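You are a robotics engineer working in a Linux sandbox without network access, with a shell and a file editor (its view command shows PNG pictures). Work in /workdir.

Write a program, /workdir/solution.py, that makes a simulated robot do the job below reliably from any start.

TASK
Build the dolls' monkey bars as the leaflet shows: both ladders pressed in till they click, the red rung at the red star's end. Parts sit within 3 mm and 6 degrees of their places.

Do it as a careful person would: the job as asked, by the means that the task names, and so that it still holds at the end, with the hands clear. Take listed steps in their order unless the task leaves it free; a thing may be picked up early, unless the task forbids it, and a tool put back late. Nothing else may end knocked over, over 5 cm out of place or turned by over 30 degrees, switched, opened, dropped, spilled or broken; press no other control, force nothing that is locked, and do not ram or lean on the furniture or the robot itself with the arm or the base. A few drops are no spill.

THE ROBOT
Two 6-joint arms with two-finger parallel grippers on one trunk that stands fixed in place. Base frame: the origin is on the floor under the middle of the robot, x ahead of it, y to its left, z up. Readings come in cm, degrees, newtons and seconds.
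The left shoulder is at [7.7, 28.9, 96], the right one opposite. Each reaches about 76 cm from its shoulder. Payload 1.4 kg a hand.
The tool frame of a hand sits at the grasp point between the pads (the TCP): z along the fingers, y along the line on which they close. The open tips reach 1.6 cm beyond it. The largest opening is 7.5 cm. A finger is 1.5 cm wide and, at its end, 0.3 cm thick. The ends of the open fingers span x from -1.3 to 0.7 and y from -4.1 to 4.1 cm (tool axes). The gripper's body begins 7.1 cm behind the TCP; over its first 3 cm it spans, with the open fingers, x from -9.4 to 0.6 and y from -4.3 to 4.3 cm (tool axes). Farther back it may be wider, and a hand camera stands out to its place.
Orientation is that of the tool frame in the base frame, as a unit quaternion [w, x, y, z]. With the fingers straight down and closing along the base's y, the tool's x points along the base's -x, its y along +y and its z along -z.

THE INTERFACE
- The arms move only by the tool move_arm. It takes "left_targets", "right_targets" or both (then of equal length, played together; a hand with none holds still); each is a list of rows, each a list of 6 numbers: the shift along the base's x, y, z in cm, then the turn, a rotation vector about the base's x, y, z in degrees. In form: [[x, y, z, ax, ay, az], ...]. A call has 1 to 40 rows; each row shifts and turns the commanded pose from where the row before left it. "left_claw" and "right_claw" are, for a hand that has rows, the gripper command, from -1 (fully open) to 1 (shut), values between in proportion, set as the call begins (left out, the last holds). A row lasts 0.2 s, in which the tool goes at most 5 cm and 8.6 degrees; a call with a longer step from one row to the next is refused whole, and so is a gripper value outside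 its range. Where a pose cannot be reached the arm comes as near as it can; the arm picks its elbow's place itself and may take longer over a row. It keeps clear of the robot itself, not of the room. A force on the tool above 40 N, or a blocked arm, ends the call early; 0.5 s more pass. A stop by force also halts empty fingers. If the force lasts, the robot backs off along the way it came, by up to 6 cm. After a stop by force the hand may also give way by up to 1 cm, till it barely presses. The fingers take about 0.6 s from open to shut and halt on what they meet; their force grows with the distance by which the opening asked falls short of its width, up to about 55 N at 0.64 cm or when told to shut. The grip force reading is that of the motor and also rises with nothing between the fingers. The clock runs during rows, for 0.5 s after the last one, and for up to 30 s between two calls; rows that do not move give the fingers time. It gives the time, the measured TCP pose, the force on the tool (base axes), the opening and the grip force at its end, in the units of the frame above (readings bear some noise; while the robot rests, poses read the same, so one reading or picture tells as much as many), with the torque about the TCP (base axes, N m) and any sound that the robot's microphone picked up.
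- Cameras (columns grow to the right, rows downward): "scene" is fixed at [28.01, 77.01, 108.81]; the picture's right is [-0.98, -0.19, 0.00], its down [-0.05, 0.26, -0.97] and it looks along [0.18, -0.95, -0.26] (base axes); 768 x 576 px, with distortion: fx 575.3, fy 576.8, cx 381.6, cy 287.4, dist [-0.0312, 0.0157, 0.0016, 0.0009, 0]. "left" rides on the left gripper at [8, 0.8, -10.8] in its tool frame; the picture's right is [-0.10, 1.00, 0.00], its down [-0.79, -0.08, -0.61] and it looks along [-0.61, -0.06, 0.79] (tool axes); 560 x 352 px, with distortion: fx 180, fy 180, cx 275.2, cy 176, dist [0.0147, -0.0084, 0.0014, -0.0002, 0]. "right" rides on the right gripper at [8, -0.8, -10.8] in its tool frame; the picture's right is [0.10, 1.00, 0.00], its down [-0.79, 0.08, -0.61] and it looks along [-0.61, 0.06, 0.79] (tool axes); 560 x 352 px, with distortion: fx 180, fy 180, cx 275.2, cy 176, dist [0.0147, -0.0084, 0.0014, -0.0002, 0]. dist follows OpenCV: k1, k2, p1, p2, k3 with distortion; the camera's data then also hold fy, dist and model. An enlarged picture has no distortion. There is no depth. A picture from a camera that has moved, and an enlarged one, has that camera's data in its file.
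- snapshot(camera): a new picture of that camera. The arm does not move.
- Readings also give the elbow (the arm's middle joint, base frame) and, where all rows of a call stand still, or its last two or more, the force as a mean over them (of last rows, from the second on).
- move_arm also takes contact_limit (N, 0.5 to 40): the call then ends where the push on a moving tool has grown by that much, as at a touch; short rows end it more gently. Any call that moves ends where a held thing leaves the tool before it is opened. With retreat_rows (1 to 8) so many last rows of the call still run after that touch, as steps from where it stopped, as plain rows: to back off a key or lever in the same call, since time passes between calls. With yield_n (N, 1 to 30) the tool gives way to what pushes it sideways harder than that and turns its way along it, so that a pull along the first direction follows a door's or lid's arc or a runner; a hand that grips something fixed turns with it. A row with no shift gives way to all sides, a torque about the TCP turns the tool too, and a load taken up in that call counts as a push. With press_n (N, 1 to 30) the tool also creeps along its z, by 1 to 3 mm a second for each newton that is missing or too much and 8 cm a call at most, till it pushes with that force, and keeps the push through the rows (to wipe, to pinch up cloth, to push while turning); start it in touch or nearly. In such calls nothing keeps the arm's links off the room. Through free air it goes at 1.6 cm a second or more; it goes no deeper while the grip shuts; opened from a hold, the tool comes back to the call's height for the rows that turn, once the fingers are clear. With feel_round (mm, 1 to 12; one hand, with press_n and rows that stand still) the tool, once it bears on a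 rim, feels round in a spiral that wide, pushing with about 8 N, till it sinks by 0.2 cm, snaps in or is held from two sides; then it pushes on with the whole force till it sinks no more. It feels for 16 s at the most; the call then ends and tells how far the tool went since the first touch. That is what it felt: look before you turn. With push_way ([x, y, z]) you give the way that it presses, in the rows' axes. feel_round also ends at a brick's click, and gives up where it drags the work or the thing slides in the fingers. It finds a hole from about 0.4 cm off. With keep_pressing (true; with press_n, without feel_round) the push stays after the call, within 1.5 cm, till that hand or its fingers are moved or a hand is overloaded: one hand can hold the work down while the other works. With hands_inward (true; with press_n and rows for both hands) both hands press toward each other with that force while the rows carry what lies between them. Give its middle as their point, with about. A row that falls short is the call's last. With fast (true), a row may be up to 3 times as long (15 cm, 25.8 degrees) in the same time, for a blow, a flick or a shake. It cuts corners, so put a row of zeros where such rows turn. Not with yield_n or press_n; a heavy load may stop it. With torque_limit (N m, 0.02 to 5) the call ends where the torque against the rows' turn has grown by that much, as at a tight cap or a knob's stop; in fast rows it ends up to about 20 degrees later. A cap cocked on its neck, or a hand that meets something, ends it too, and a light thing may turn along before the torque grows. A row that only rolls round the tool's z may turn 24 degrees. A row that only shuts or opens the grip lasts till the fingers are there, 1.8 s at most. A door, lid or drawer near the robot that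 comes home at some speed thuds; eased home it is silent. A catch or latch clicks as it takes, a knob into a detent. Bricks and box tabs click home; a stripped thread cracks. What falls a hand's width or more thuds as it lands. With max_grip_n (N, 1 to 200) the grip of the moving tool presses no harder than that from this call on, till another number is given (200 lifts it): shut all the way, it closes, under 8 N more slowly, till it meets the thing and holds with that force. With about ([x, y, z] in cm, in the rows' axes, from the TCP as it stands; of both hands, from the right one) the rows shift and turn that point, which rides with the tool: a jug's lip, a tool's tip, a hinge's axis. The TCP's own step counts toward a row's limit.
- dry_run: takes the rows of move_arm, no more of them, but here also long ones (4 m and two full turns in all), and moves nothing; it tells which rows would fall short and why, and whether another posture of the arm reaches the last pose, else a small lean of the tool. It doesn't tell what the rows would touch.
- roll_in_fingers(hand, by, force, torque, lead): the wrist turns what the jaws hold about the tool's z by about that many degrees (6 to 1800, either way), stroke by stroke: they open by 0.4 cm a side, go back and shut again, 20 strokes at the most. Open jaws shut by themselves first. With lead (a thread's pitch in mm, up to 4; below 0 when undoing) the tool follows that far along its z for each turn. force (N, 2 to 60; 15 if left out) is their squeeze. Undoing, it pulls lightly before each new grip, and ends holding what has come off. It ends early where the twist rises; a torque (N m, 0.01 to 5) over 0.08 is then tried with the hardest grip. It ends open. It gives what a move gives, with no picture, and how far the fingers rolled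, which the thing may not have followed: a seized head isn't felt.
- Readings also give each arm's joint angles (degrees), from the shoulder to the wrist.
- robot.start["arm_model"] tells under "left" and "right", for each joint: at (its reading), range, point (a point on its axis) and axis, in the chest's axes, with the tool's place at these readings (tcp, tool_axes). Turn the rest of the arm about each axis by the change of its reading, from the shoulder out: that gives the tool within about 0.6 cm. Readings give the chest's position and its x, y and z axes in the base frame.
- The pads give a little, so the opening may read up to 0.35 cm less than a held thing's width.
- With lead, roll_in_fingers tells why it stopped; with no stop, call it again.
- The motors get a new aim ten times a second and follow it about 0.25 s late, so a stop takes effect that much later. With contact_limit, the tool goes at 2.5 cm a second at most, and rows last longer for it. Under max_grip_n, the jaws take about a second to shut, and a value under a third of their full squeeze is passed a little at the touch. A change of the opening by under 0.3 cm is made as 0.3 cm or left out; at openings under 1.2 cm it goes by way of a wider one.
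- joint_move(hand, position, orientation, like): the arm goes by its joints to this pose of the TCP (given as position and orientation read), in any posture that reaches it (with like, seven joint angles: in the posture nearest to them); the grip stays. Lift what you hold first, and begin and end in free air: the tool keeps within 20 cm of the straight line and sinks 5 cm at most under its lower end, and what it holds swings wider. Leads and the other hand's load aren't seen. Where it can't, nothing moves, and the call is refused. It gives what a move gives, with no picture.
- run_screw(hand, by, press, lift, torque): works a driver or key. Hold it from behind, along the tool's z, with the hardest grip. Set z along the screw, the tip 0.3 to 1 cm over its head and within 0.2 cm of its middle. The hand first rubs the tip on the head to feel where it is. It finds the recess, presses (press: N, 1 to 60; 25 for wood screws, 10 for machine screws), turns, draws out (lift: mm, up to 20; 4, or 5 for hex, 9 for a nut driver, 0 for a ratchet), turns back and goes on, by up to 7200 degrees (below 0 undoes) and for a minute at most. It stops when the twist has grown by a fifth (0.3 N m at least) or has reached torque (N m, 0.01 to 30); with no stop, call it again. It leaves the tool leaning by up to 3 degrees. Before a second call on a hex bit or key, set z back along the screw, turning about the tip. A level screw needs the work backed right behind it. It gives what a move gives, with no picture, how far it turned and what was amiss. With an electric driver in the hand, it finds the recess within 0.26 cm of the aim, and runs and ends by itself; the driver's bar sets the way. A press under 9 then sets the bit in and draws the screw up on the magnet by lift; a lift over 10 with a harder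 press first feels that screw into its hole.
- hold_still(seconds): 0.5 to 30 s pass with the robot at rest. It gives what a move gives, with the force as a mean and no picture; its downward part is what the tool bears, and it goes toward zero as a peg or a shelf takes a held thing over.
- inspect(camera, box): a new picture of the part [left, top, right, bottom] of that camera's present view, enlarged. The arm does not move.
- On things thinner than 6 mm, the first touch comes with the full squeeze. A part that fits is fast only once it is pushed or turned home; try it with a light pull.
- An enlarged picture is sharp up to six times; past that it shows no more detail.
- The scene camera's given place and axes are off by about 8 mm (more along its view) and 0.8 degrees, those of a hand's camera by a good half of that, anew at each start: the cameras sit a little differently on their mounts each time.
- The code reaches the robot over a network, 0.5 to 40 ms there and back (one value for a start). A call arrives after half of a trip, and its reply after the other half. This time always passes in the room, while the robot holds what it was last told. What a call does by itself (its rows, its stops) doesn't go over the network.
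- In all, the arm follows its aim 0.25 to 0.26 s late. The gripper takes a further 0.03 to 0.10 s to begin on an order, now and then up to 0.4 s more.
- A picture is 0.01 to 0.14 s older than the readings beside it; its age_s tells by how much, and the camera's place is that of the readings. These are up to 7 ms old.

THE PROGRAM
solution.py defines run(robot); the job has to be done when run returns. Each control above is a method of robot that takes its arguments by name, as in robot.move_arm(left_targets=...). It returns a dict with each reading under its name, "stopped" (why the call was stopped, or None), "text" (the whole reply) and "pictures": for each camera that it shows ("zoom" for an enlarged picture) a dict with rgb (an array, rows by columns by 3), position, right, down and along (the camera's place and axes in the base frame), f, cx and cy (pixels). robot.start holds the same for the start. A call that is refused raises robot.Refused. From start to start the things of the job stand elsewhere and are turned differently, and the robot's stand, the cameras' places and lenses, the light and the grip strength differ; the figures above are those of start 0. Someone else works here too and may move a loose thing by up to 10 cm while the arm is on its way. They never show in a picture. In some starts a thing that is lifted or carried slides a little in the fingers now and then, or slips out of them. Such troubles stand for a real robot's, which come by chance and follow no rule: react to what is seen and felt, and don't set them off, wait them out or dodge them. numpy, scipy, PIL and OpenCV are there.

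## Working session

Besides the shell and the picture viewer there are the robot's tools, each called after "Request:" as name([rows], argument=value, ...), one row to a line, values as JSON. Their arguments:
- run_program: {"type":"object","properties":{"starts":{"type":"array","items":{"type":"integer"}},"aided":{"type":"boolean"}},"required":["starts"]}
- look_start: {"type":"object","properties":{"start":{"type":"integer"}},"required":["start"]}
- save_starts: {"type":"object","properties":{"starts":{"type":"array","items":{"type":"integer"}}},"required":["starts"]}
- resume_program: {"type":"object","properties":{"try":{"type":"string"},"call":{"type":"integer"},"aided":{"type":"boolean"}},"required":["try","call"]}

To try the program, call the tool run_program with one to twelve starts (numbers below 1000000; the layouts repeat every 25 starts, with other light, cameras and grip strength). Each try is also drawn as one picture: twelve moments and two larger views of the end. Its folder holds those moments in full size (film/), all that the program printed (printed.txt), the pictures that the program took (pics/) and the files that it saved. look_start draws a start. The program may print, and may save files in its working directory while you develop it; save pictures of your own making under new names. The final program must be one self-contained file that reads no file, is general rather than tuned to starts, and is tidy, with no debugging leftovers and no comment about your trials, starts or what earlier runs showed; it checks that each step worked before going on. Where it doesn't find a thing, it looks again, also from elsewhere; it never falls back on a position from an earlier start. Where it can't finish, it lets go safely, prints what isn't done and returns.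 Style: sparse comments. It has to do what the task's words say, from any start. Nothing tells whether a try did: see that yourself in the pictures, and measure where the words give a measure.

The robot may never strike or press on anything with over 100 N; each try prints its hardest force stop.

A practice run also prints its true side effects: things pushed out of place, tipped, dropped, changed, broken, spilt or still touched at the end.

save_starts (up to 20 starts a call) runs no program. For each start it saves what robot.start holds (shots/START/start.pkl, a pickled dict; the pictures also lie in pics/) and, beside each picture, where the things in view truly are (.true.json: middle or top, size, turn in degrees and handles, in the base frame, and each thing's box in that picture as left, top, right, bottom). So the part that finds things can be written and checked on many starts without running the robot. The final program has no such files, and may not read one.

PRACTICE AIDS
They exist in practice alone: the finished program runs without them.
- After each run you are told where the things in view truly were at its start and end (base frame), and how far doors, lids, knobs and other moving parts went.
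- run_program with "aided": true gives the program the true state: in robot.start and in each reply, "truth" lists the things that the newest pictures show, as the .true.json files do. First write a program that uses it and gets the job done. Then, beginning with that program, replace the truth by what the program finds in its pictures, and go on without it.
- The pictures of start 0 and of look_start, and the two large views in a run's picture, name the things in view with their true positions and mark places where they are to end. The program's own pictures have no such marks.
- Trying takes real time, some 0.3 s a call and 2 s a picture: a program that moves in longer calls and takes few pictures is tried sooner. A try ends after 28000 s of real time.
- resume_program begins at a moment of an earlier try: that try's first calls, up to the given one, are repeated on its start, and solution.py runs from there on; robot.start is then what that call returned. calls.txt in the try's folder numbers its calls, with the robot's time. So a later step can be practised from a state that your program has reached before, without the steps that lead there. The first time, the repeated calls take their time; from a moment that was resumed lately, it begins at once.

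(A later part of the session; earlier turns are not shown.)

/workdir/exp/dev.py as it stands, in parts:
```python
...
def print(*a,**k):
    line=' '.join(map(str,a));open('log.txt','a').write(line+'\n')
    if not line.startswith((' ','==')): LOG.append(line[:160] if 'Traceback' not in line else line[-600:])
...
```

Request:
run_program(starts=[101,102,103,104,105,106,107,108,109,110,111,112])

```text
start 101: the program ran to its end; ended at 482 s after 480 calls; force stops 0; side effects: none; picture: runs/034_start101/film.png
truly, at the start (base frame, cm): notched rail middle [51.3, 16.6, 74.9], turned 74.0 degrees; notched rail middle [38.2, -6.9, 74.9], turned 15.0 degrees; red rung middle [49.0, -31.7, 75.6], turned -77.0 degrees; orange rung middle [46.1, -18.9, 75.6], turned -77.0 degrees; yellow rung middle [50.0, -36.1, 75.6], turned -77.0 degrees; green rung middle [47.0, -23.2, 75.6], turned -77.0 degrees; blue rung middle [48.0, -27.5, 75.6], turned -77.0 degrees; end ladder middle [67.1, 29.2, 82.6], turned -114.0 degrees; end ladder middle [64.4, 23.0, 82.6], turned -114.0 degrees; tower roof middle [50.3, 53.5, 76.9], turned -93.0 degrees; tower post middle [62.0, 50.0, 79.2], turned -90.0 degrees; rung holder middle [48.0, -27.4, 75.0], turned -77.0 degrees; tower post middle [62.0, 56.0, 79.2], turned -90.0 degrees; tower post middle [67.6, 50.0, 79.2], turned -90.0 degrees; post holder middle [64.8, 53.0, 74.8], turned -90.0 degrees; tower post middle [67.6, 56.0, 79.2], turned -90.0 degrees
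truly, at the end (base frame, cm): notched rail middle [59.9, 0.0, 90.1], turned 90.0 degrees; notched rail middle [53.8, 0.0, 90.1], turned -90.0 degrees; red rung middle [56.9, 6.8, 90.4], turned -90.0 degrees; orange rung middle [56.8, 3.4, 90.4], turned -90.0 degrees; yellow rung middle [56.9, 0.0, 90.4], turned -90.0 degrees; green rung middle [56.7, -3.4, 90.4], turned -91.0 degrees; blue rung middle [56.8, -6.8, 90.4], turned -91.0 degrees; end ladder middle [56.8, 10.2, 83.2], turned -90.0 degrees; end ladder middle [56.8, -10.2, 83.2], turned -90.0 degrees; rung holder middle [48.0, -27.6, 75.0], turned -77.0 degrees; tower roof middle [50.3, 53.5, 76.9], turned -93.0 degrees; tower post middle [62.0, 50.0, 79.2], turned -90.0 degrees
Done.

start 102: the program ran to its end; ended at 577 s after 549 calls; force stops 0; side effects: none; picture: runs/034_start102/film.png
truly, at the start (base frame, cm): notched rail middle [47.9, 5.9, 74.9], turned -108.0 degrees; notched rail middle [67.1, 8.4, 74.9], turned -90.0 degrees; red rung middle [53.3, -30.2, 75.6], turned -60.0 degrees; orange rung middle [46.9, -18.9, 75.6], turned -60.0 degrees; yellow rung middle [55.5, -34.2, 75.6], turned -60.0 degrees; green rung middle [49.0, -22.7, 75.6], turned -60.0 degrees; blue rung middle [51.2, -26.5, 75.6], turned -60.0 degrees; end ladder middle [50.7, 28.4, 82.6], turned -95.0 degrees; end ladder middle [50.1, 21.7, 82.6], turned -95.0 degrees; tower roof middle [50.3, 53.5, 76.9], turned -93.0 degrees; ladder holder middle [50.4, 25.1, 74.9], turned -95.0 degrees; tower post middle [62.0, 50.0, 79.2], turned -90.0 degrees; tower post middle [62.0, 56.0, 79.2], turned -90.0 degrees; tower post middle [67.6, 50.0, 79.2], turned -90.0 degrees; post holder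 middle [64.8, 53.0, 74.8], turned -90.0 degrees
truly, at the end (base frame, cm): notched rail middle [59.8, -0.1, 90.1], turned -90.0 degrees; notched rail middle [53.8, -0.1, 90.1], turned -90.0 degrees; red rung middle [56.7, 6.7, 90.4], turned -90.0 degrees; orange rung middle [56.9, 3.3, 90.4], turned -90.0 degrees; yellow rung middle [56.8, -0.1, 90.4], turned -90.0 degrees; green rung middle [56.8, -3.4, 90.4], turned -90.0 degrees; blue rung middle [56.9, -6.9, 90.4], turned -90.0 degrees; end ladder middle [56.8, 10.2, 83.2], turned -90.0 degrees; end ladder middle [56.8, -10.2, 83.2], turned -90.0 degrees; rung holder middle [51.3, -26.7, 75.0], turned -60.0 degrees; ladder holder middle [50.3, 25.1, 74.9], turned -95.0 degrees; tower roof middle [50.3, 53.5, 76.9], turned -93.0 degrees; tower post middle [62.0, 50.0, 79.2], turned -90.0 degrees
rail: the rail is no longer where it was
Done.

start 103: the program ran to its end; ended at 563 s after 556 calls; force stops 0; side effects: none; picture: runs/034_start103/film.png
truly, at the start (base frame, cm): notched rail middle [37.7, 21.5, 74.9], turned 9.0 degrees; notched rail middle [64.8, -8.6, 74.9], turned -89.0 degrees; red rung middle [48.1, -33.9, 75.6], turned -103.0 degrees; orange rung middle [50.9, -21.2, 75.6], turned -103.0 degrees; yellow rung middle [47.1, -38.4, 75.6], turned -103.0 degrees; green rung middle [50.0, -25.5, 75.6], turned -103.0 degrees; blue rung middle [49.0, -29.8, 75.6], turned -103.0 degrees; end ladder middle [54.9, 29.5, 82.6], turned -60.0 degrees; end ladder middle [58.3, 23.6, 82.6], turned -60.0 degrees; rung holder middle [49.0, -29.7, 75.0], turned -103.0 degrees; ladder holder middle [56.6, 26.6, 74.9], turned -60.0 degrees
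truly, at the end (base frame, cm): notched rail middle [53.8, 0.0, 90.1], turned -90.0 degrees; notched rail middle [59.8, 0.0, 90.1], turned -90.0 degrees; red rung middle [56.6, 6.8, 90.4], turned -91.0 degrees; orange rung middle [56.8, 3.4, 90.4], turned -91.0 degrees; yellow rung middle [56.7, 0.0, 90.4], turned -91.0 degrees; green rung middle [56.8, -3.4, 90.4], turned -91.0 degrees; blue rung middle [56.7, -6.8, 90.4], turned -91.0 degrees; end ladder middle [56.8, 10.2, 83.2], turned -90.0 degrees; end ladder middle [56.8, -10.2, 83.2], turned -90.0 degrees; rung holder middle [49.0, -29.9, 75.0], turned -103.0 degrees; tower roof middle [50.3, 53.5, 76.9], turned -93.0 degrees; ladder holder middle [56.5, 26.6, 74.9], turned -60.0 degrees; tower post middle [62.0, 50.0, 79.2], turned -90.0 degrees
ladder: the rail is no longer where it was
Done.

start 104: the program ran to its end; ended at 544 s after 553 calls; force stops 0; side effects: none; picture: runs/034_start104/film.png
truly, at the start (base frame, cm): notched rail middle [44.0, 19.6, 74.9], turned -60.0 degrees; notched rail middle [34.7, -11.8, 74.9], turned -42.0 degrees; red rung middle [52.9, -34.4, 75.6], turned -114.0 degrees; orange rung middle [58.1, -22.4, 75.6], turned -114.0 degrees; yellow rung middle [51.1, -38.5, 75.6], turned -114.0 degrees; green rung middle [56.4, -26.5, 75.6], turned -114.0 degrees; blue rung middle [54.6, -30.5, 75.6], turned -114.0 degrees; end ladder middle [70.1, 28.8, 82.6], turned -70.0 degrees; end ladder middle [72.4, 22.5, 82.6], turned -70.0 degrees; rung holder middle [54.6, -30.4, 75.0], turned -114.0 degrees
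truly, at the end (base frame, cm): notched rail middle [59.8, 0.1, 90.1], turned -90.0 degrees; notched rail middle [53.8, 0.0, 90.1], turned -90.0 degrees; red rung middle [56.8, 6.8, 90.4], turned -89.0 degrees; orange rung middle [56.8, 3.4, 90.4], turned -89.0 degrees; yellow rung middle [56.8, 0.0, 90.4], turned -89.0 degrees; green rung middle [56.8, -3.3, 90.4], turned -89.0 degrees; blue rung middle [56.7, -6.8, 90.4], turned -89.0 degrees; end ladder middle [56.8, 10.2, 83.2], turned -90.0 degrees; end ladder middle [56.8, -10.2, 83.2], turned -90.0 degrees; rung holder middle [54.6, -30.6, 75.0], turned -114.0 degrees; tower roof middle [50.3, 53.5, 76.9], turned -93.0 degrees; tower post middle [62.0, 50.0, 79.2], turned -90.0 degrees
Done.

start 105: the program ran to its end; ended at 545 s after 529 calls; force stops 0; side effects: none; picture: runs/034_start105/film.png
truly, at the start (base frame, cm): notched rail middle [44.1, 14.6, 74.9], turned 93.0 degrees; notched rail middle [38.8, -4.1, 74.9], turned -174.0 degrees; red rung middle [48.1, -23.0, 75.6], turned -68.0 degrees; orange rung middle [43.1, -11.0, 75.6], turned -68.0 degrees; yellow rung middle [49.8, -27.2, 75.6], turned -68.0 degrees; green rung middle [44.8, -15.0, 75.6], turned -68.0 degrees; blue rung middle [46.5, -19.1, 75.6], turned -68.0 degrees; end ladder middle [55.0, 31.3, 82.6], turned -91.0 degrees; end ladder middle [54.9, 24.5, 82.6], turned -91.0 degrees; rung holder middle [46.4, -19.0, 75.0], turned -68.0 degrees; ladder holder middle [55.0, 27.9, 74.9], turned -91.0 degrees
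truly, at the end (base frame, cm): notched rail middle [59.8, 0.1, 90.1], turned 90.0 degrees; notched rail middle [53.9, 0.0, 90.1], turned 90.0 degrees; red rung middle [56.8, 6.8, 90.4], turned -89.0 degrees; orange rung middle [57.0, 3.4, 90.4], turned -89.0 degrees; yellow rung middle [56.7, 0.0, 90.4], turned -89.0 degrees; green rung middle [57.0, -3.4, 90.4], turned -89.0 degrees; blue rung middle [57.0, -6.8, 90.4], turned -89.0 degrees; end ladder middle [56.8, 10.2, 83.2], turned -90.0 degrees; end ladder middle [56.8, -10.2, 83.2], turned -90.0 degrees; rung holder middle [46.4, -19.1, 75.0], turned -68.0 degrees; tower roof middle [50.3, 53.5, 76.9], turned -93.0 degrees; ladder holder middle [54.9, 27.9, 74.9], turned -92.0 degrees; tower post middle [62.0, 50.0, 79.2], turned -90.0 degrees
Done.

start 106: the program ran to its end; ended at 602 s after 542 calls; force stops 1, the hardest at 40 N; side effects: none; picture: runs/034_start106/film.png
truly, at the start (base frame, cm): notched rail middle [68.2, 28.2, 74.9], turned -116.0 degrees; notched rail middle [28.7, 10.0, 74.9], turned 85.0 degrees; red rung middle [43.7, -22.0, 75.6], turned -85.0 degrees; orange rung middle [42.6, -9.0, 75.6], turned -85.0 degrees; yellow rung middle [44.1, -26.6, 75.6], turned -85.0 degrees; green rung middle [43.0, -13.4, 75.6], turned -85.0 degrees; blue rung middle [43.4, -17.8, 75.6], turned -85.0 degrees; end ladder middle [47.0, 26.7, 82.6], turned -79.0 degrees; end ladder middle [48.4, 20.0, 82.6], turned -79.0 degrees; rung holder middle [43.4, -17.7, 75.0], turned -85.0 degrees; tower roof middle [50.3, 53.5, 76.9], turned -93.0 degrees; ladder holder middle [47.7, 23.3, 74.9], turned -79.0 degrees; tower post middle [62.0, 50.0, 79.2], turned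 -90.0 degrees; tower post middle [62.0, 56.0, 79.2], turned -90.0 degrees; tower post middle [67.6, 50.0, 79.2], turned -90.0 degrees; post holder middle [64.8, 53.0, 74.8], turned -90.0 degrees
truly, at the end (base frame, cm): notched rail middle [59.7, 0.0, 90.1], turned -90.0 degrees; notched rail middle [53.7, 0.0, 90.1], turned 90.0 degrees; red rung middle [56.7, 6.8, 90.4], turned -90.0 degrees; orange rung middle [56.8, 3.4, 90.4], turned -90.0 degrees; yellow rung middle [56.6, -0.1, 90.4], turned -90.0 degrees; green rung middle [56.7, -3.5, 90.4], turned -90.0 degrees; blue rung middle [56.6, -6.9, 90.4], turned -90.0 degrees; end ladder middle [56.8, 10.2, 83.2], turned -90.0 degrees; end ladder middle [56.8, -10.2, 83.2], turned -90.0 degrees; ladder holder middle [47.5, 22.9, 74.9], turned -79.0 degrees; rung holder middle [43.4, -17.8, 75.0], turned -85.0 degrees; tower roof middle [50.3, 53.5, 76.9], turned -93.0 degrees; tower post middle [62.0, 50.0, 79.2], turned -90.0 degrees
Done.

start 107: the program ran to its end; ended at 572 s after 547 calls; force stops 0; side effects: none; picture: runs/034_start107/film.png
truly, at the start (base frame, cm): notched rail middle [40.1, 6.7, 74.9], turned 155.0 degrees; notched rail middle [64.6, -10.9, 74.9], turned 80.0 degrees; red rung middle [50.3, -36.1, 75.6], turned -92.0 degrees; orange rung middle [50.8, -23.0, 75.6], turned -92.0 degrees; yellow rung middle [50.2, -40.6, 75.6], turned -92.0 degrees; green rung middle [50.7, -27.4, 75.6], turned -92.0 degrees; blue rung middle [50.5, -31.8, 75.6], turned -92.0 degrees; end ladder middle [61.9, 26.7, 82.6], turned -103.0 degrees; end ladder middle [60.4, 20.1, 82.6], turned -103.0 degrees; rung holder middle [50.5, -31.7, 75.0], turned -92.0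 degrees
truly, at the end (base frame, cm): notched rail middle [59.8, 0.0, 90.1], turned 90.0 degrees; notched rail middle [53.7, 0.0, 90.1], turned 90.0 degrees; red rung middle [56.7, 6.8, 90.4], turned -90.0 degrees; orange rung middle [56.7, 3.3, 90.4], turned -90.0 degrees; yellow rung middle [56.7, 0.0, 90.4], turned -90.0 degrees; green rung middle [56.8, -3.5, 90.4], turned -90.0 degrees; blue rung middle [56.7, -6.9, 90.4], turned -90.0 degrees; end ladder middle [56.8, -10.2, 83.2], turned -90.0 degrees; end ladder middle [56.8, 10.2, 83.2], turned -90.0 degrees; rung holder middle [50.5, -32.1, 75.0], turned -92.0 degrees; tower roof middle [50.3, 53.5, 76.9], turned -93.0 degrees; tower post middle [62.0, 50.0, 79.2], turned -90.0 degrees
Done.

start 108: the program ran to its end; ended at 547 s after 511 calls; force stops 0; side effects: none; picture: runs/034_start108/film.png
truly, at the start (base frame, cm): notched rail middle [30.4, -1.7, 74.9], turned 88.0 degrees; notched rail middle [44.0, 4.7, 74.9], turned 119.0 degrees; red rung middle [52.7, -40.5, 75.6], turned -89.0 degrees; orange rung middle [52.4, -27.4, 75.6], turned -89.0 degrees; yellow rung middle [52.8, -45.0, 75.6], turned -89.0 degrees; green rung middle [52.5, -31.8, 75.6], turned -89.0 degrees; blue rung middle [52.6, -36.2, 75.6], turned -89.0 degrees; end ladder middle [57.1, 26.6, 82.6], turned -118.0 degrees; end ladder middle [53.9, 20.6, 82.6], turned -118.0 degrees; rung holder middle [52.6, -36.2, 75.0], turned -89.0 degrees; ladder holder middle [55.5, 23.6, 74.9], turned -118.0 degrees
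truly, at the end (base frame, cm): notched rail middle [53.9, -5.0, 90.1], turned 90.0 degrees; notched rail middle [59.9, -5.0, 90.1], turned 90.0 degrees; red rung middle [56.8, 1.7, 90.4], turned -90.0 degrees; orange rung middle [56.9, -1.7, 90.4], turned -90.0 degrees; yellow rung middle [56.8, -5.1, 90.4], turned -90.0 degrees; green rung middle [57.0, -8.4, 90.4], turned -90.0 degrees; blue rung middle [56.9, -11.8, 90.4], turned -90.0 degrees; end ladder middle [56.8, -15.2, 83.2], turned -90.0 degrees; end ladder middle [56.8, 5.2, 83.2], turned -90.0 degrees; rung holder middle [52.6, -36.4, 75.0], turned -89.0 degrees; tower roof middle [50.3, 48.5, 76.9], turned -93.0 degrees; ladder holder middle [55.4, 23.6, 74.9], turned -118.0 degrees; tower post middle [62.0, 45.0, 79.2], turned -90.0 degrees; tower post middle [62.0, 51.0, 79.2], turned -90.0 degrees
Done.

start 109: the program ran to its end; ended at 570 s after 585 calls; force stops 0; side effects: none; picture: runs/034_start109/film.png
truly, at the start (base frame, cm): notched rail middle [38.0, 8.8, 74.9], turned 169.0 degrees; notched rail middle [42.6, -7.7, 74.9], turned 111.0 degrees; red rung middle [51.3, -37.8, 75.6], turned -99.0 degrees; orange rung middle [53.4, -24.9, 75.6], turned -99.0 degrees; yellow rung middle [50.5, -42.2, 75.6], turned -99.0 degrees; green rung middle [52.7, -29.2, 75.6], turned -99.0 degrees; blue rung middle [52.0, -33.6, 75.6], turned -99.0 degrees; end ladder middle [60.4, 26.8, 82.6], turned -118.0 degrees; end ladder middle [57.2, 20.8, 82.6], turned -118.0 degrees; rung holder middle [52.0, -33.5, 75.0], turned -99.0 degrees; ladder holder middle [58.8, 23.8, 74.9], turned -118.0 degrees
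truly, at the end (base frame, cm): notched rail middle [59.8, 0.0, 90.1], turned 90.0 degrees; notched rail middle [53.8, 0.1, 90.1], turned 90.0 degrees; red rung middle [56.8, 6.8, 90.4], turned -91.0 degrees; orange rung middle [56.8, 3.4, 90.4], turned -91.0 degrees; yellow rung middle [56.9, 0.0, 90.4], turned -91.0 degrees; green rung middle [56.9, -3.4, 90.4], turned -91.0 degrees; blue rung middle [56.8, -6.8, 90.4], turned -91.0 degrees; end ladder middle [56.8, -10.2, 83.2], turned -90.0 degrees; end ladder middle [56.8, 10.2, 83.2], turned -90.0 degrees; rung holder middle [52.0, -33.5, 75.0], turned -100.0 degrees; tower roof middle [50.3, 53.5, 76.9], turned -93.0 degrees; ladder holder middle [58.8, 23.8, 74.9], turned -118.0 degrees; tower post middle [62.0, 50.0, 79.2], turned -90.0 degrees
Done.

start 110: the program ran to its end; ended at 539 s after 523 calls; force stops 0; side effects: none; picture: runs/034_start110/film.png
truly, at the start (base frame, cm): notched rail middle [38.8, 15.3, 74.9], turned -23.0 degrees; notched rail middle [32.6, -7.5, 74.9], turned 11.0 degrees; red rung middle [48.6, -34.8, 75.6], turned -112.0 degrees; orange rung middle [53.6, -22.8, 75.6], turned -112.0 degrees; yellow rung middle [46.9, -39.0, 75.6], turned -112.0 degrees; green rung middle [51.9, -26.8, 75.6], turned -112.0 degrees; blue rung middle [50.2, -30.9, 75.6], turned -112.0 degrees; end ladder middle [55.4, 32.8, 82.6], turned -113.0 degrees; end ladder middle [52.8, 26.5, 82.6], turned -113.0 degrees; rung holder middle [50.3, -30.8, 75.0], turned -112.0 degrees; ladder holder middle [54.1, 29.6, 74.9], turned -113.0 degrees
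truly, at the end (base frame, cm): notched rail middle [59.8, 0.0, 90.1], turned -90.0 degrees; notched rail middle [53.7, 0.0, 90.1], turned -90.0 degrees; red rung middle [56.7, 6.8, 90.4], turned -90.0 degrees; orange rung middle [56.9, 3.4, 90.4], turned -90.0 degrees; yellow rung middle [56.8, 0.0, 90.4], turned -90.0 degrees; green rung middle [56.8, -3.3, 90.4], turned -90.0 degrees; blue rung middle [56.8, -6.7, 90.4], turned -90.0 degrees; end ladder middle [56.8, -10.2, 83.2], turned -90.0 degrees; end ladder middle [56.8, 10.2, 83.2], turned -90.0 degrees; rung holder middle [50.2, -30.9, 75.0], turned -112.0 degrees; tower roof middle [50.3, 53.5, 76.9], turned -93.0 degrees; ladder holder middle [54.1, 29.6, 74.9], turned -113.0 degrees; tower post middle [62.0, 50.0, 79.2], turned -90.0 degrees
Done.

start 111: the program ran to its end; ended at 520 s after 508 calls; force stops 0; side effects: none; picture: runs/034_start111/film.png
truly, at the start (base frame, cm): notched rail middle [41.4, 18.4, 74.9], turned 85.0 degrees; notched rail middle [40.3, -5.2, 74.9], turned 155.0 degrees; red rung middle [55.1, -33.4, 75.6], turned -95.0 degrees; orange rung middle [56.2, -20.4, 75.6], turned -95.0 degrees; yellow rung middle [54.7, -37.9, 75.6], turned -95.0 degrees; green rung middle [55.8, -24.8, 75.6], turned -95.0 degrees; blue rung middle [55.5, -29.1, 75.6], turned -95.0 degrees; end ladder middle [58.5, 33.0, 82.6], turned -86.0 degrees; end ladder middle [59.0, 26.2, 82.6], turned -86.0 degrees; tower roof middle [50.3, 53.5, 76.9], turned -93.0 degrees; rung holder middle [55.5, -29.1, 75.0], turned -95.0 degrees; tower post middle [62.0, 50.0, 79.2], turned -90.0 degrees; ladder holder middle [58.7, 29.6, 74.9], turned -86.0 degrees; tower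 post middle [62.0, 56.0, 79.2], turned -90.0 degrees
truly, at the end (base frame, cm): notched rail middle [53.8, 0.0, 90.1], turned 90.0 degrees; notched rail middle [59.8, 0.1, 90.1], turned -90.0 degrees; red rung middle [56.8, 6.9, 90.4], turned -89.0 degrees; orange rung middle [56.7, 3.5, 90.4], turned -89.0 degrees; yellow rung middle [56.8, 0.0, 90.4], turned -89.0 degrees; green rung middle [56.8, -3.3, 90.4], turned -89.0 degrees; blue rung middle [56.8, -6.8, 90.4], turned -89.0 degrees; end ladder middle [56.8, 10.2, 83.2], turned -90.0 degrees; end ladder middle [56.8, -10.2, 83.2], turned -90.0 degrees; tower roof middle [50.3, 53.5, 76.9], turned -93.0 degrees; rung holder middle [55.4, -29.4, 75.0], turned -95.0 degrees; ladder holder middle [58.6, 29.6, 74.9], turned -87.0 degrees; tower post middle [62.0, 50.0, 79.2], turned -90.0 degrees
Done.

start 112: the program ran to its end; ended at 567 s after 531 calls; force stops 0; side effects: none; picture: runs/034_start112/film.png
truly, at the start (base frame, cm): notched rail middle [37.1, 17.4, 74.9], turned -128.0 degrees; notched rail middle [41.5, -17.5, 74.9], turned 106.0 degrees; red rung middle [54.4, -36.4, 75.6], turned -95.0 degrees; orange rung middle [55.6, -23.4, 75.6], turned -95.0 degrees; yellow rung middle [54.0, -41.0, 75.6], turned -95.0 degrees; green rung middle [55.2, -27.8, 75.6], turned -95.0 degrees; blue rung middle [54.8, -32.2, 75.6], turned -95.0 degrees; end ladder middle [56.8, 28.9, 82.6], turned -127.0 degrees; end ladder middle [52.7, 23.4, 82.6], turned -127.0 degrees; ladder holder middle [54.7, 26.2, 74.9], turned -127.0 degrees; rung holder middle [54.8, -32.1, 75.0], turned -95.0 degrees
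truly, at the end (base frame, cm): notched rail middle [53.8, 0.1, 90.1], turned -90.0 degrees; notched rail middle [59.9, -0.1, 90.1], turned 90.0 degrees; red rung middle [56.9, 6.8, 90.4], turned -91.0 degrees; orange rung middle [56.9, 3.4, 90.4], turned -91.0 degrees; yellow rung middle [56.9, 0.0, 90.4], turned -91.0 degrees; green rung middle [56.8, -3.4, 90.4], turned -91.0 degrees; blue rung middle [56.9, -6.8, 90.4], turned -91.0 degrees; end ladder middle [56.8, -10.2, 83.2], turned -90.0 degrees; end ladder middle [56.8, 10.2, 83.2], turned -90.0 degrees; rung holder middle [54.8, -31.8, 75.0], turned -95.0 degrees; tower roof middle [50.3, 53.5, 76.9], turned -93.0 degrees; ladder holder middle [54.7, 26.1, 74.9], turned -127.0 degrees; tower post middle [62.0, 50.0, 79.2], turned -90.0 degrees
Done.
```

```bash
cd /workdir; ls runs/034_start106 | head; grep -n -i "stop\|force\|snap" runs/034_start106/calls.txt | head; awk '$2>=60' runs/034_start106/calls.txt | head -3; ls runs/034_start106/film; grep -rIl -i "stopped" runs/034_start106 | head -3; cat runs/034_start106/printed.txt; md5sum solution.py
```

```text
calls.txt
film
film.png
pics
printed.txt
solution.py
53 60.5 s move_arm
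54 63.0 s move_arm
55 63.0 s inspect
00_0s.png
01_25s.png
02_60s.png
03_82s.png
04_106s.png
05_139s.png
06_194s.png
07_243s.png
08_302s.png
09_378s.png
10_517s.png
11_602s.png
runs/034_start106/solution.py
Done.
09917088b1890c1ae0ede0db7093cc6e  solution.py
```

View /workdir/runs/034_start106/film.png

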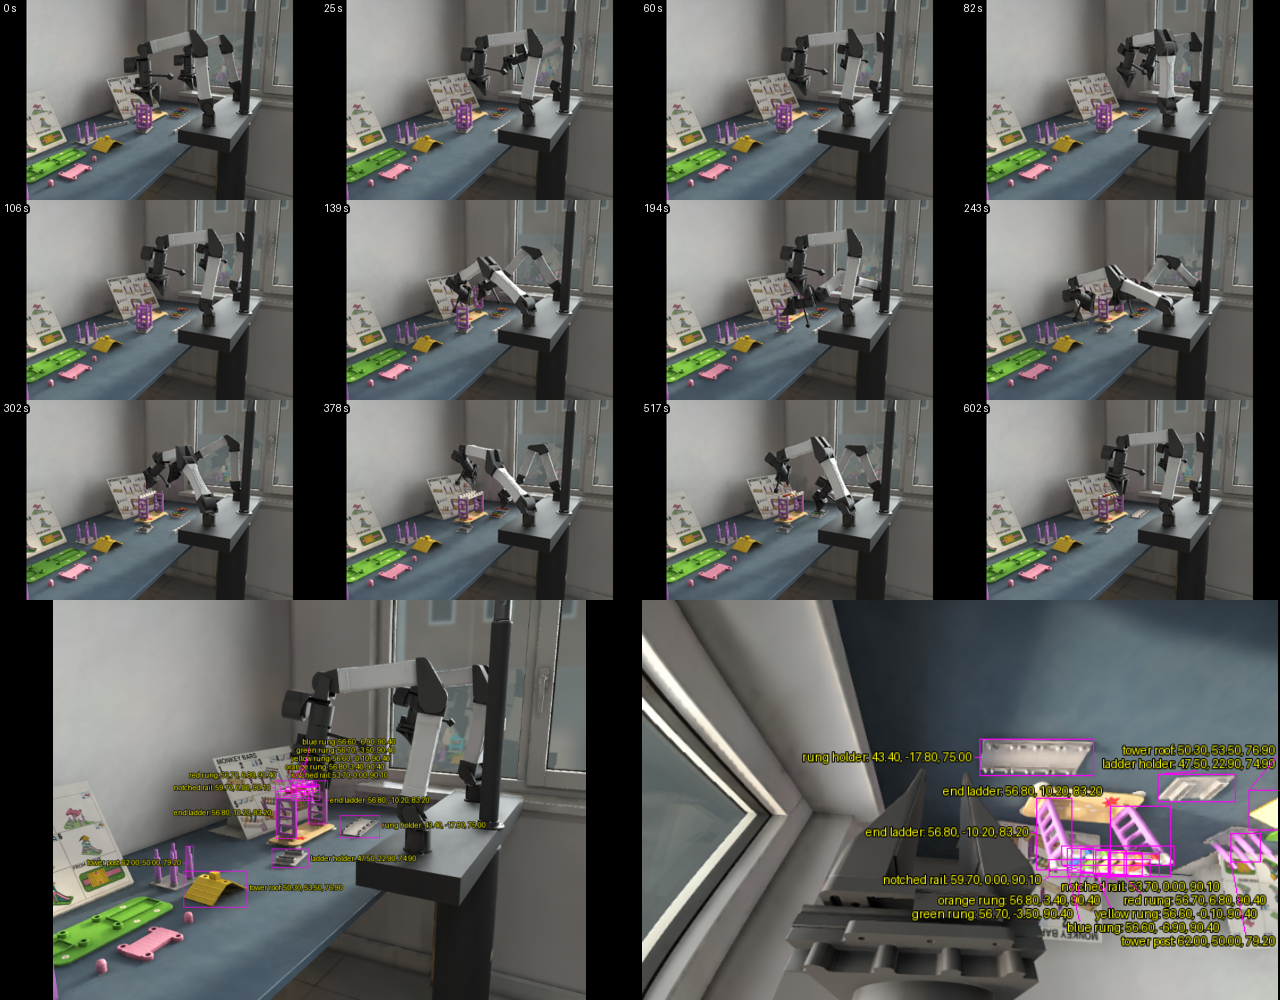

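```bash
cd /workdir && md5sum solution.py && wc -l solution.py && ls && ls -d */ | head -50 && grep -n "open(\|pickle\|truth\|imwrite\|\.save(" solution.py
```

```text
09917088b1890c1ae0ede0db7093cc6e  solution.py
2044 solution.py
__pycache__
an2.py
cal1.py
cal2.py
cal3.py
cal4.py
cal5.py
cal6.py
cal7.py
cal8.py
cal_base.pkl
cast.pkl
chk.py
ctx.sh
dev.py
e1.py
e2.py
e3.py
e4.py
e5.py
e6.py
ed.py
exp
geo0.py
holdstats.py
hues.py
ins.py
layouts.py
lib.py
mk.sh
mont.py
old_c_see.py
old_g_world.py
p1.py
p2.py
p3.py
p4.py
p5.py
pics
rect.py
replay.py
runs
shapes_dev.py
shots
show.py
solution.py
src
src_before_clean
src_before_glare
start0
t.py
t2.py
t21.py
t83.py
t84.py
t85.py
t86.py
t87.py
t88.py
t89.py
t90.py
t_cast.py
t_drop.py
t_notch.py
t_plan.py
t_r56.py
t_sight.py
trystats.py
v
__pycache__/
exp/
pics/
runs/
shots/
src/
src_before_clean/
src_before_glare/
start0/
v/
```

```bash
cd /workdir && find . -maxdepth 3 -path '*034*' | head -40
```

```text
./runs/032_start88/look034.pkl
./runs/032_start90/look034.pkl
./runs/031_start76/look034.pkl
./runs/025_start29/look034.pkl
./runs/031_start77/search034.pkl
./runs/029_start58/search034.pkl
./runs/030_start64/look034.pkl
./runs/032_start84/look034.pkl
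./runs/027_start52/look034.pkl
./runs/029_start59/look034.pkl
./runs/024_start14/look034.pkl
./runs/024_start11/look034.pkl
./runs/034_start106
./runs/034_start106/film
./runs/034_start106/calls.txt
./runs/034_start106/solution.py
./runs/034_start106/printed.txt
./runs/034_start106/pics
./runs/034_start106/film.png
./runs/034_start105
./runs/034_start105/film
./runs/034_start105/calls.txt
./runs/034_start105/solution.py
./runs/034_start105/printed.txt
./runs/034_start105/pics
./runs/034_start105/film.png
./runs/020_start23/look034.pkl
./runs/022_start23/look034.pkl
./runs/029_start55/search034.pkl
./runs/027_start30/look034.pkl
./runs/031_start78/look034.pkl
./runs/034_start103
./runs/034_start103/film
./runs/034_start103/calls.txt
./runs/034_start103/solution.py
./runs/034_start103/printed.txt
./runs/034_start103/pics
./runs/034_start103/film.png
./runs/033_start93/look034.pkl
./runs/033_start99/look034.pkl
```

```bash
cd /workdir && cat runs/034_start106/printed.txt; wc -l runs/034_start106/calls.txt; sed -n 1,12p runs/034_start106/calls.txt; cat exp/dev.py; cat mk.sh; for s in 101 102 103 104 105 107 108 109 110 111 112; do echo "--$s"; cat runs/034_start$s/printed.txt; done
```

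```text
Done.
542 runs/034_start106/calls.txt
1 2.8 s move_arm
2 4.5 s move_arm
3 7.7 s move_arm
4 8.6 s move_arm
5 8.6 s inspect
6 9.8 s move_arm
7 9.8 s inspect
8 11.0 s move_arm
9 14.3 s move_arm
10 14.3 s inspect
11 16.9 s move_arm
12 16.9 s inspect


import pickle,time,traceback,sys
np.set_printoptions(precision=2,suppress=True,linewidth=190)
N=[0];VIEWS=[]
_wf=widening_fit
def widening_fit(bodies,views,screens):
    VIEWS[:]=views;_wf(bodies,views,screens)
_look=World.look
def look(W,arm,part,*a,**k):
    what=sys._getframe(1).f_code.co_name;place=sys._getframe(1).f_locals.get('place');held=part is arm.load
    before=arm.hold if held else part.T
    r=_look(W,arm,part,*a,**k);N[0]+=1;bodies=[W.base]+W.known()
    print(f'  {N[0]} {what} {part.name} s{part.share:.2f}/{part.count} d',gap(before,arm.hold if held else part.T),*(['off',part.misfit(place.pose())[:2].ravel()] if what in('aim','check') else []),'cams',*[f'{c.share:.2f}/{c.count}/{apart(c.T,c.anchor)[0]:.1f}' for c in {v.camera:v for v in VIEWS}],'' if r else 'NOT SEEN')
    dump(f'look{N[0]:03d}.pkl',VIEWS,[(getattr(b,'name','base'),b.T) for b in bodies],what=what,part=bodies.index(part) if part in bodies else None)
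    return r
World.look=look
def dump(f,views,bodies,**k):
    pickle.dump(dict(views=[dict(pic=dict(rgb=cv2.imencode('.jpg',(v.rgb*255).round().astype('u1'),[1,97])[1],f=v.f,cx=v.centre[0],cy=v.centre[1]),T=v.camera.T,anchor=v.camera.anchor,cover=cv2.imencode('.png',np.minimum(v.cover*4,255).astype('u1'))[1]) for v in views],bodies=bodies,**k),open(f,'wb'))
def noted(f):
    def g(self,*a):
        t=f(self,*a)
        if t: print(f'== t{self.rig.robot.t:.0f} c{self.rig.robot.n}',t.part.name,t.arm.hand,'cost',round(t.cost,1),t.grasp.T[:3,3],'lean',round(angle(t.grasp.T[:3,2],-t.part.T[2,:3])),'w',t.grasp.width,'spin',round(angle(t.twin[:3,2],EZ)),'from',t.part.middle(),'' if t.place else ('stopover',t.goal[:3,3],round(heading(t.goal[:3,0]))))
        return t
    return g
Job.choose=noted(Job.choose);Job.go_on=noted(Job.go_on)
_push=Arm.push
def push(arm,T,point,force):
    _push(arm,T,point,force)
    if force.any(): print('   push',round(-force[2],1),gap(T,arm.T),arm.force,arm.rig.clicked)
Arm.push=push
_grip=Arm.grip
def grip(arm,o):
    _grip(arm,o)
    if o==0: print('   closed',arm.opening)
Arm.grip=grip
_survey=World.survey
def survey(W):
    _survey(W);print('  base',W.base.T[:3,3],round(heading(W.base.T[:3,0]),1),*[a.offsets for a in W.rig.arms])
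World.survey=survey
_search=World.search
M=[0]
def search(W,shape,rests,views,hint=None):
    V=[];cv=W.close_views
    def spy(p):
        L=sys._getframe(1).f_locals
        if 'body' in L and V: print('   tried',L['body'].T[:3,3],round(L['body'].merit(),2),L['body'].count)
        c=cv(p);V.extend(c);return c
    W.close_views=spy;R=_search(W,shape,rests,views,hint);del W.close_views;M[0]+=1;T=R and R[0]
    print('  search',M[0],shape.colour,len(shape.pieces),*([None] if T is None else [T[:3,3],round(heading(T[:3,0])),round(angle(T[:3,2],EZ))]),*(['hue',round(hue_of(*R))] if R and len(shape.pieces)==4 else []))
    dump(f'search{M[0]:03d}.pkl',V[:12],[(getattr(b,'name','base'),b.T) for b in [W.base]+W.known()],T=T,colour=shape.colour,pieces=len(shape.pieces))
    return R
World.search=search
_find=World.find
def find(W,views=()):
    if views: dump('survey.pkl',views,[('base',W.base.T)])
    _find(W,views)
World.find=find
class Spy:
    def __init__(s,r): s.r,s.start,s.n,s.t,s.Refused=r,r.start,0,0,r.Refused
    def inspect(s,**k): s.n+=1;return s.r.inspect(**k)
    def move_arm(s,**k):
        r=s.r.move_arm(**k);s.n+=1;s.t=r['t']
        odd=[l for l in r['text'].split('\n') if not l.startswith(('t:','left','right','chest','stops so'))]
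        if r['stopped'] or odd: print('   !!',s.n,odd)
        return r
import builtins
LOG=[]
def print(*a,**k):
    line=' '.join(map(str,a));open('log.txt','a').write(line+'\n')
    if not line.startswith((' ','==')): LOG.append(line[:160] if 'Traceback' not in line else line[-600:])
def run(robot):
    t=time.time();job=Job(Spy(robot))
    try: job.build();job.finish()
    except Exception: print(traceback.format_exc())
    builtins.print('\n'.join(LOG)[-900:])
#!/bin/bash
cd /workdir; cat src/[a-z]_*.py $@ > solution.py; python3 -m py_compile solution.py
--101
Done.
--102
rail: the rail is no longer where it was
Done.
--103
ladder: the rail is no longer where it was
Done.
--104
Done.
--105
Done.
--107
Done.
--108
Done.
--109
Done.
--110
Done.
--111
Done.
--112
Done.
```

```bash
cd /workdir && grep -n "def press" -A70 solution.py | head -150
```

```text
1901:    def press(self, part, arm, tool, aside):
1902-        """Pushes ever harder till the part is home. On the lead-in the push stays light and leans toward the middle."""
1903-        point, force, on_rim = apply(arm.hold, part.keys.mean(0)), 0, aside.any()
1904-        for harder in PUSHES:
1905-            height = arm.T[2, 3] - tool[2, 3] + FLEX * force
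1906-            on_rim &= height > part.entry - 0.45
1907-            most = (8 if on_rim else PUSHES[-1]) if arm.grasp.firm else part.force * (not on_rim)
1908-            if (self.rig.clicked if part.clicks else height < 0.2) or harder > most:
1909-                break
1910-            force = harder
1911-            try:
1912-                arm.push(tool, point, -force * (EZ + 0.6 * on_rim * unit(aside)))
1913-            except Setback:
1914-                break
1915-        if force:
1916-            arm.push(tool, point, np.zeros(3))
1917-
1918-    def insert(self, transfer):
1919-        """Brings the held part home, lifting it and aiming anew where it has caught on the rim."""
1920-        _, part, arm, _, _, _, place = transfer
1921-        short = -part.short * unit((arm.T[:3, 3] - arm.kin.root[:3, 3]) * [1, 1, 0])
1922-        tool, bias, self.rig.clicked = self.aim(transfer), np.zeros(3), False
1923-        for attempt in range(6):
1924-            aside = np.zeros(3)
1925-            if not place.entered_by(part):
1926-                tool = self.line_up(transfer, tool, short + bias)
1927-                self.lower(part, arm, moved(tool, short + bias))
1928-            if arm.T[2, 3] - tool[2, 3] > part.entry - 0.45:
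1929-                tool = self.aim(transfer)
1930-                aside = part.misfit(place.pose())[:2].mean(0) * [1, 1, 0] * (not place.entered_by(part))
1931-            if np.linalg.norm(aside) < LEAD_IN:
1932-                self.press(part, arm, tool, aside)
1933-            if part.clicks and self.rig.clicked:
1934-                return
1935-            tool = self.aim(transfer)
1936-            height = part.misfit(place.pose())[:, 2].max()
1937-            if (self.rig.clicked or attempt > 1 and height < LOCKED) if arm.grasp.firm else height < SEATED:
1938-                return
1939-            arm.line(raised(tool, part.entry + NEAR))
1940-            tool, bias = self.aim(transfer), np.clip(bias - 0.6 * aside, -0.12, 0.12)
1941-        raise Setback(f'the {part.name} would not go in')
1942-
1943-    def mount(self, transfer):
1944-        world, (_, part, arm, grasp, _, twin, place) = self.world, transfer
1945-        tool = place.pose() @ twin @ inv(arm.hold)
1946-        if not place.entered_by(part):
1947-            world.move(arm, arm.posture(raised(tool, part.entry + HOVER)))
1948-        ends = np.vstack([apply(place.pose(), part.keys + [0, 0, part.entry + up]) for up in (0.2, 1.5)])
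1949-        world.watch(arm, ends, [arm.q, arm.posture(tool), arm.posture(grasp.clear(tool, HOVER))])
1950-        self.insert(transfer)
1951-        if part.clicks and (grasp.firm or self.rig.clicked):
1952-            part.T = part.matched(place.pose())
1953-            place.take(part)
1954-        self.release(arm, grasp.sidestep)
1955-        if not place.part and not self.check(arm, part, place):
1956-            raise Setback(f'the {part.name} is not home yet')
1957-
1958-    def release(self, arm, sidestep=None):
1959-        grasp, tool, arm.load = arm.grasp, arm.T, None
1960-        arm.grip(grasp.opening)
1961-        if sidestep is not None:
1962-            tool = tool @ pose(sidestep)
1963-            arm.line(tool)
1964-        arm.line(grasp.clear(tool))
1965-        arm.line(grasp.clear(tool, HOVER))
1966-        arm.grasp = None
1967-
1968-    def check(self, arm, part, place):
1969-        """Looks whether a part sits in a place, and notes it."""
1970-        found = self.world.look(arm, part, [apply(part.T, part.shape.corners)], True)
1971-        seated = found and place.seats(part)
```

```bash
cd /workdir && cp solution.py /workdir/exp/final_034.py && ./mk.sh exp/dev.py && md5sum solution.py exp/final_034.py
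```

```text
ac3487ee15995d0933855939fc9551ce  solution.py
09917088b1890c1ae0ede0db7093cc6e  exp/final_034.py
```

Request:
run_program(starts=[106])

```text
start 106: the program ran to its end; ended at 570 s after 521 calls; force stops 0; side effects: none; picture: runs/035_start106/film.png
truly, at the start (base frame, cm): notched rail middle [68.2, 28.2, 74.9], turned -116.0 degrees; notched rail middle [28.7, 10.0, 74.9], turned 85.0 degrees; red rung middle [43.7, -22.0, 75.6], turned -85.0 degrees; orange rung middle [42.6, -9.0, 75.6], turned -85.0 degrees; yellow rung middle [44.1, -26.6, 75.6], turned -85.0 degrees; green rung middle [43.0, -13.4, 75.6], turned -85.0 degrees; blue rung middle [43.4, -17.8, 75.6], turned -85.0 degrees; end ladder middle [47.0, 26.7, 82.6], turned -79.0 degrees; end ladder middle [48.4, 20.0, 82.6], turned -79.0 degrees; rung holder middle [43.4, -17.7, 75.0], turned -85.0 degrees; tower roof middle [50.3, 53.5, 76.9], turned -93.0 degrees; ladder holder middle [47.7, 23.3, 74.9], turned -79.0 degrees; tower post middle [62.0, 50.0, 79.2], turned -90.0 degrees; tower post middle [62.0, 56.0, 79.2], turned -90.0 degrees; tower post middle [67.6, 50.0, 79.2], turned -90.0 degrees; post holder middle [64.8, 53.0, 74.8], turned -90.0 degrees
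truly, at the end (base frame, cm): notched rail middle [59.8, 0.1, 90.1], turned -90.0 degrees; notched rail middle [53.8, 0.0, 90.1], turned 90.0 degrees; red rung middle [56.9, 6.8, 90.4], turned -90.0 degrees; orange rung middle [56.9, 3.5, 90.4], turned -90.0 degrees; yellow rung middle [56.9, 0.0, 90.4], turned -90.0 degrees; green rung middle [56.8, -3.3, 90.4], turned -90.0 degrees; blue rung middle [56.8, -6.7, 90.4], turned -90.0 degrees; end ladder middle [56.8, 10.2, 83.2], turned -90.0 degrees; end ladder middle [56.8, -10.2, 83.2], turned -90.0 degrees; rung holder middle [43.4, -17.8, 75.0], turned -85.0 degrees; ladder holder middle [47.6, 23.1, 74.9], turned -79.0 degrees; tower roof middle [50.3, 53.5, 76.9], turned -93.0 degrees; tower post middle [62.0, 50.0, 79.2], turned -90.0 degrees
Done.
```

```bash
cd /workdir && ./mk.sh && md5sum solution.py exp/final_034.py && grep -n '!!\|push\|^==' runs/035_start106/log.txt | cut -c1-260 | head -90
```

```text
09917088b1890c1ae0ede0db7093cc6e  solution.py
09917088b1890c1ae0ede0db7093cc6e  exp/final_034.py
10:== t101 c94 ladder right cost 0.2 [-0.8   0.    7.67] lean 62 w 1.2 spin 0 from [47.32 19.57 82.62] 
19:   push 2.0 [-0.1   0.04 -0.   -0.   -0.13  0.03] [-1.8 -0.6  4.3] False
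20:   push 3.5 [-0.11  0.04 -0.07 -0.   -0.11  0.04] [-2.3 -0.9  6.3] False
21:   push 5.5 [-0.15  0.04 -0.17  0.02 -0.11  0.13] [-2.7 -0.2  9.4] False
22:   push 8.0 [-0.18  0.05 -0.25  0.04 -0.05  0.19] [-4.9 -1.8 10.8] False
23:   push 11.0 [-0.34  0.2  -0.43 -0.08 -0.05  0.43] [-4.8 -2.  14.4] False
24:   push 14.0 [-0.42  0.15 -0.62 -0.16  0.13  0.48] [-4.9 -0.8 16.4] False
25:   !! 142 ['heard: snap']
26:   push 17.0 [-0.42  0.15 -0.83 -0.04 -0.06  0.6 ] [-3.8 -1.3 17.9] True
27:== t164 c146 ladder right cost 0.7 [-0.8   0.   10.47] lean 77 w 1.2 spin 0 from [45.99 26.24 82.62] 
36:   push 2.0 [-0.08 -0.05 -0.    0.07 -0.17 -0.01] [-1.9 -1.3  2.3] False
37:   push 3.5 [-0.07  0.01 -0.09  0.1  -0.12  0.16] [-0.4 -0.1  5.3] False
38:   push 5.5 [-0.09  0.01 -0.2   0.15 -0.04  0.15] [-2.2 -2.1  7.8] False
39:   push 8.0 [-0.08  0.02 -0.33 -0.09 -0.08  0.31] [-1.4  0.2  8.5] False
40:   push 11.0 [-0.16  0.04 -0.51 -0.14 -0.21  0.39] [-1.2 -1.6 14.1] False
41:   push 14.0 [-0.47  0.27 -0.75 -0.39 -0.36  0.58] [-2.7 -1.5 14.2] False
42:   push 17.0 [-0.51  0.26 -0.91 -0.45 -0.48  0.59] [-3.4 -1.4 18. ] False
43:   !! 193 ['heard: snap']
44:   push 20.0 [-0.45  0.22 -1.26 -0.31 -0.58  0.86] [-2.9 -2.5 20.8] True
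45:== t233 c197 rail left cost 0.2 [1.7  0.74 1.48] lean 48 w 2.6 spin 0 from [67.14 27.6  74.95] 
54:   push 2.0 [ 0.   -0.04 -0.13 -0.03 -0.05 -0.14] [-2.5  1.   2.7] False
57:== t294 c262 rail right cost 1.0 [-2.44  0.    0.98] lean 48 w 1.2 spin 0 from [27.73  9.46 75.  ] 
68:== t344 c312 red rung right cost 1.5 [-0.67  0.    1.13] lean 42 w 1.2 spin 12 from [ 42.72 -22.38  75.76] 
78:== t390 c349 orange rung left cost 0.1 [-0.67  0.    0.95] lean 42 w 1.2 spin 0 from [41.58 -9.39 75.77] 
88:== t436 c388 yellow rung right cost 0.2 [-0.67 -0.    0.95] lean 42 w 1.2 spin 0 from [ 43.13 -26.83  75.76] 
99:== t478 c427 green rung right cost 0.2 [-0.59 -0.    1.01] lean 36 w 1.2 spin 0 from [ 41.97 -13.84  75.67] 
110:== t513 c464 blue rung right cost 0.1 [-0.59  0.    1.01] lean 36 w 1.2 spin 0 from [ 42.36 -18.12  75.69] 
119:   push 2.0 [-0.04 -0.07 -0.1  -0.25  0.21  0.06] [-3.9 -2.4  2.3] False
```

```bash
cd /workdir && awk 'NR>=100 && NR<=235 {printf "%s:%s:%s(%.1f) ", $1,$2,substr($4,1,1),$2-p} {p=$2}' runs/034_start106/calls.txt | fold -w 200; cat > solution.py <<'E'
def run(robot):
    print(robot.start['stopped'])
    print(robot.start['text'])
E
```

```text
100:108.2:m(1.8) 101:112.9:m(4.7) 102:113.0:i(0.1) 103:114.9:m(1.9) 104:115.0:i(0.1) 105:116.6:m(1.6) 106:116.6:i(0.0) 107:118.7:m(2.1) 108:119.7:m(1.0) 109:120.6:m(0.9) 110:122.5:m(1.9) 111:123.5:m(1
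.0) 112:124.4:m(0.9) 113:125.5:m(1.1) 114:127.0:m(1.5) 115:128.8:m(1.8) 116:128.8:i(0.0) 117:132.9:m(4.1) 118:138.7:m(5.8) 119:138.7:i(0.0) 120:138.8:i(0.1) 121:138.8:i(0.0) 122:138.8:i(0.0) 123:140.7
:m(1.9) 124:140.7:i(0.0) 125:140.8:i(0.1) 126:140.8:i(0.0) 127:140.8:i(0.0) 128:141.9:m(1.1) 129:142.8:m(0.9) 130:143.8:m(1.0) 131:144.7:m(0.9) 132:145.6:m(0.9) 133:146.6:m(1.0) 134:147.5:m(0.9) 135:1
47.5:i(0.0) 136:147.5:i(0.0) 137:147.6:i(0.1) 138:147.6:i(0.0) 139:149.8:m(2.2) 140:150.7:m(0.9) 141:152.2:m(1.5) 142:153.2:m(1.0) 143:154.7:m(1.5) 144:156.0:m(1.3) 145:157.5:m(1.5) 146:159.1:m(1.6) 1
47:160.6:m(1.5) 148:162.1:m(1.5) 149:163.6:m(1.5) 150:166.8:m(3.2) 151:167.9:m(1.1) 152:170.0:m(2.1) 153:171.5:m(1.5) 154:172.5:m(1.0) 155:175.7:m(3.2) 156:175.7:i(0.0) 157:180.9:m(5.2) 158:182.8:m(1.
9) 159:182.8:i(0.0) 160:184.5:m(1.7) 161:184.5:i(0.0) 162:189.0:m(4.5) 163:191.1:m(2.1) 164:192.2:m(1.1) 165:193.8:m(1.6) 166:195.5:m(1.7) 167:197.9:m(2.4) 168:203.4:m(5.5) 169:203.4:i(0.0) 170:203.5:
i(0.1) 171:206.0:m(2.5) 172:206.0:i(0.0) 173:206.1:i(0.1) 174:206.1:i(0.0) 175:207.7:m(1.6) 176:208.7:m(1.0) 177:209.6:m(0.9) 178:210.5:m(0.9) 179:211.4:m(0.9) 180:212.4:m(1.0) 181:213.3:m(0.9) 182:21
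3.3:i(0.0) 183:213.3:i(0.0) 184:213.4:i(0.1) 185:213.4:i(0.0) 186:215.2:m(1.8) 187:216.1:m(0.9) 188:217.0:m(0.9) 189:217.9:m(0.9) 190:218.9:m(1.0) 191:219.8:m(0.9) 192:220.7:m(0.9) 193:222.1:m(1.4) 19
4:223.6:m(1.5) 195:224.9:m(1.3) 196:226.4:m(1.5) 197:228.0:m(1.6) 198:229.5:m(1.5) 199:231.0:m(1.5) 200:232.6:m(1.6) 201:234.1:m(1.5) 202:235.6:m(1.5) 203:239.7:m(4.1) 204:240.9:m(1.2) 205:243.0:m(2.1
) 206:244.5:m(1.5) 207:245.7:m(1.2) 208:249.3:m(3.6) 209:249.3:i(0.0) 210:250.9:m(1.6) 211:250.9:i(0.0) 212:252.5:m(1.6) 213:252.5:i(0.0) 214:254.1:m(1.6) 215:255.2:m(1.1) 216:256.9:m(1.7) 217:258.5:m
(1.6) 218:258.5:i(0.0) 219:263.5:m(5.0) 220:267.8:m(4.3) 221:271.2:m(3.4) 222:271.2:i(0.0) 223:271.2:i(0.0) 224:271.3:i(0.1) 225:271.3:i(0.0) 226:271.3:i(0.0) 227:271.4:i(0.1) 228:273.4:m(2.0) 229:273
.4:i(0.0) 230:273.4:i(0.0) 231:273.5:i(0.1) 232:273.5:i(0.0) 233:273.5:i(0.0) 234:273.6:i(0.1) 235:275.4:m(1.8) 
```

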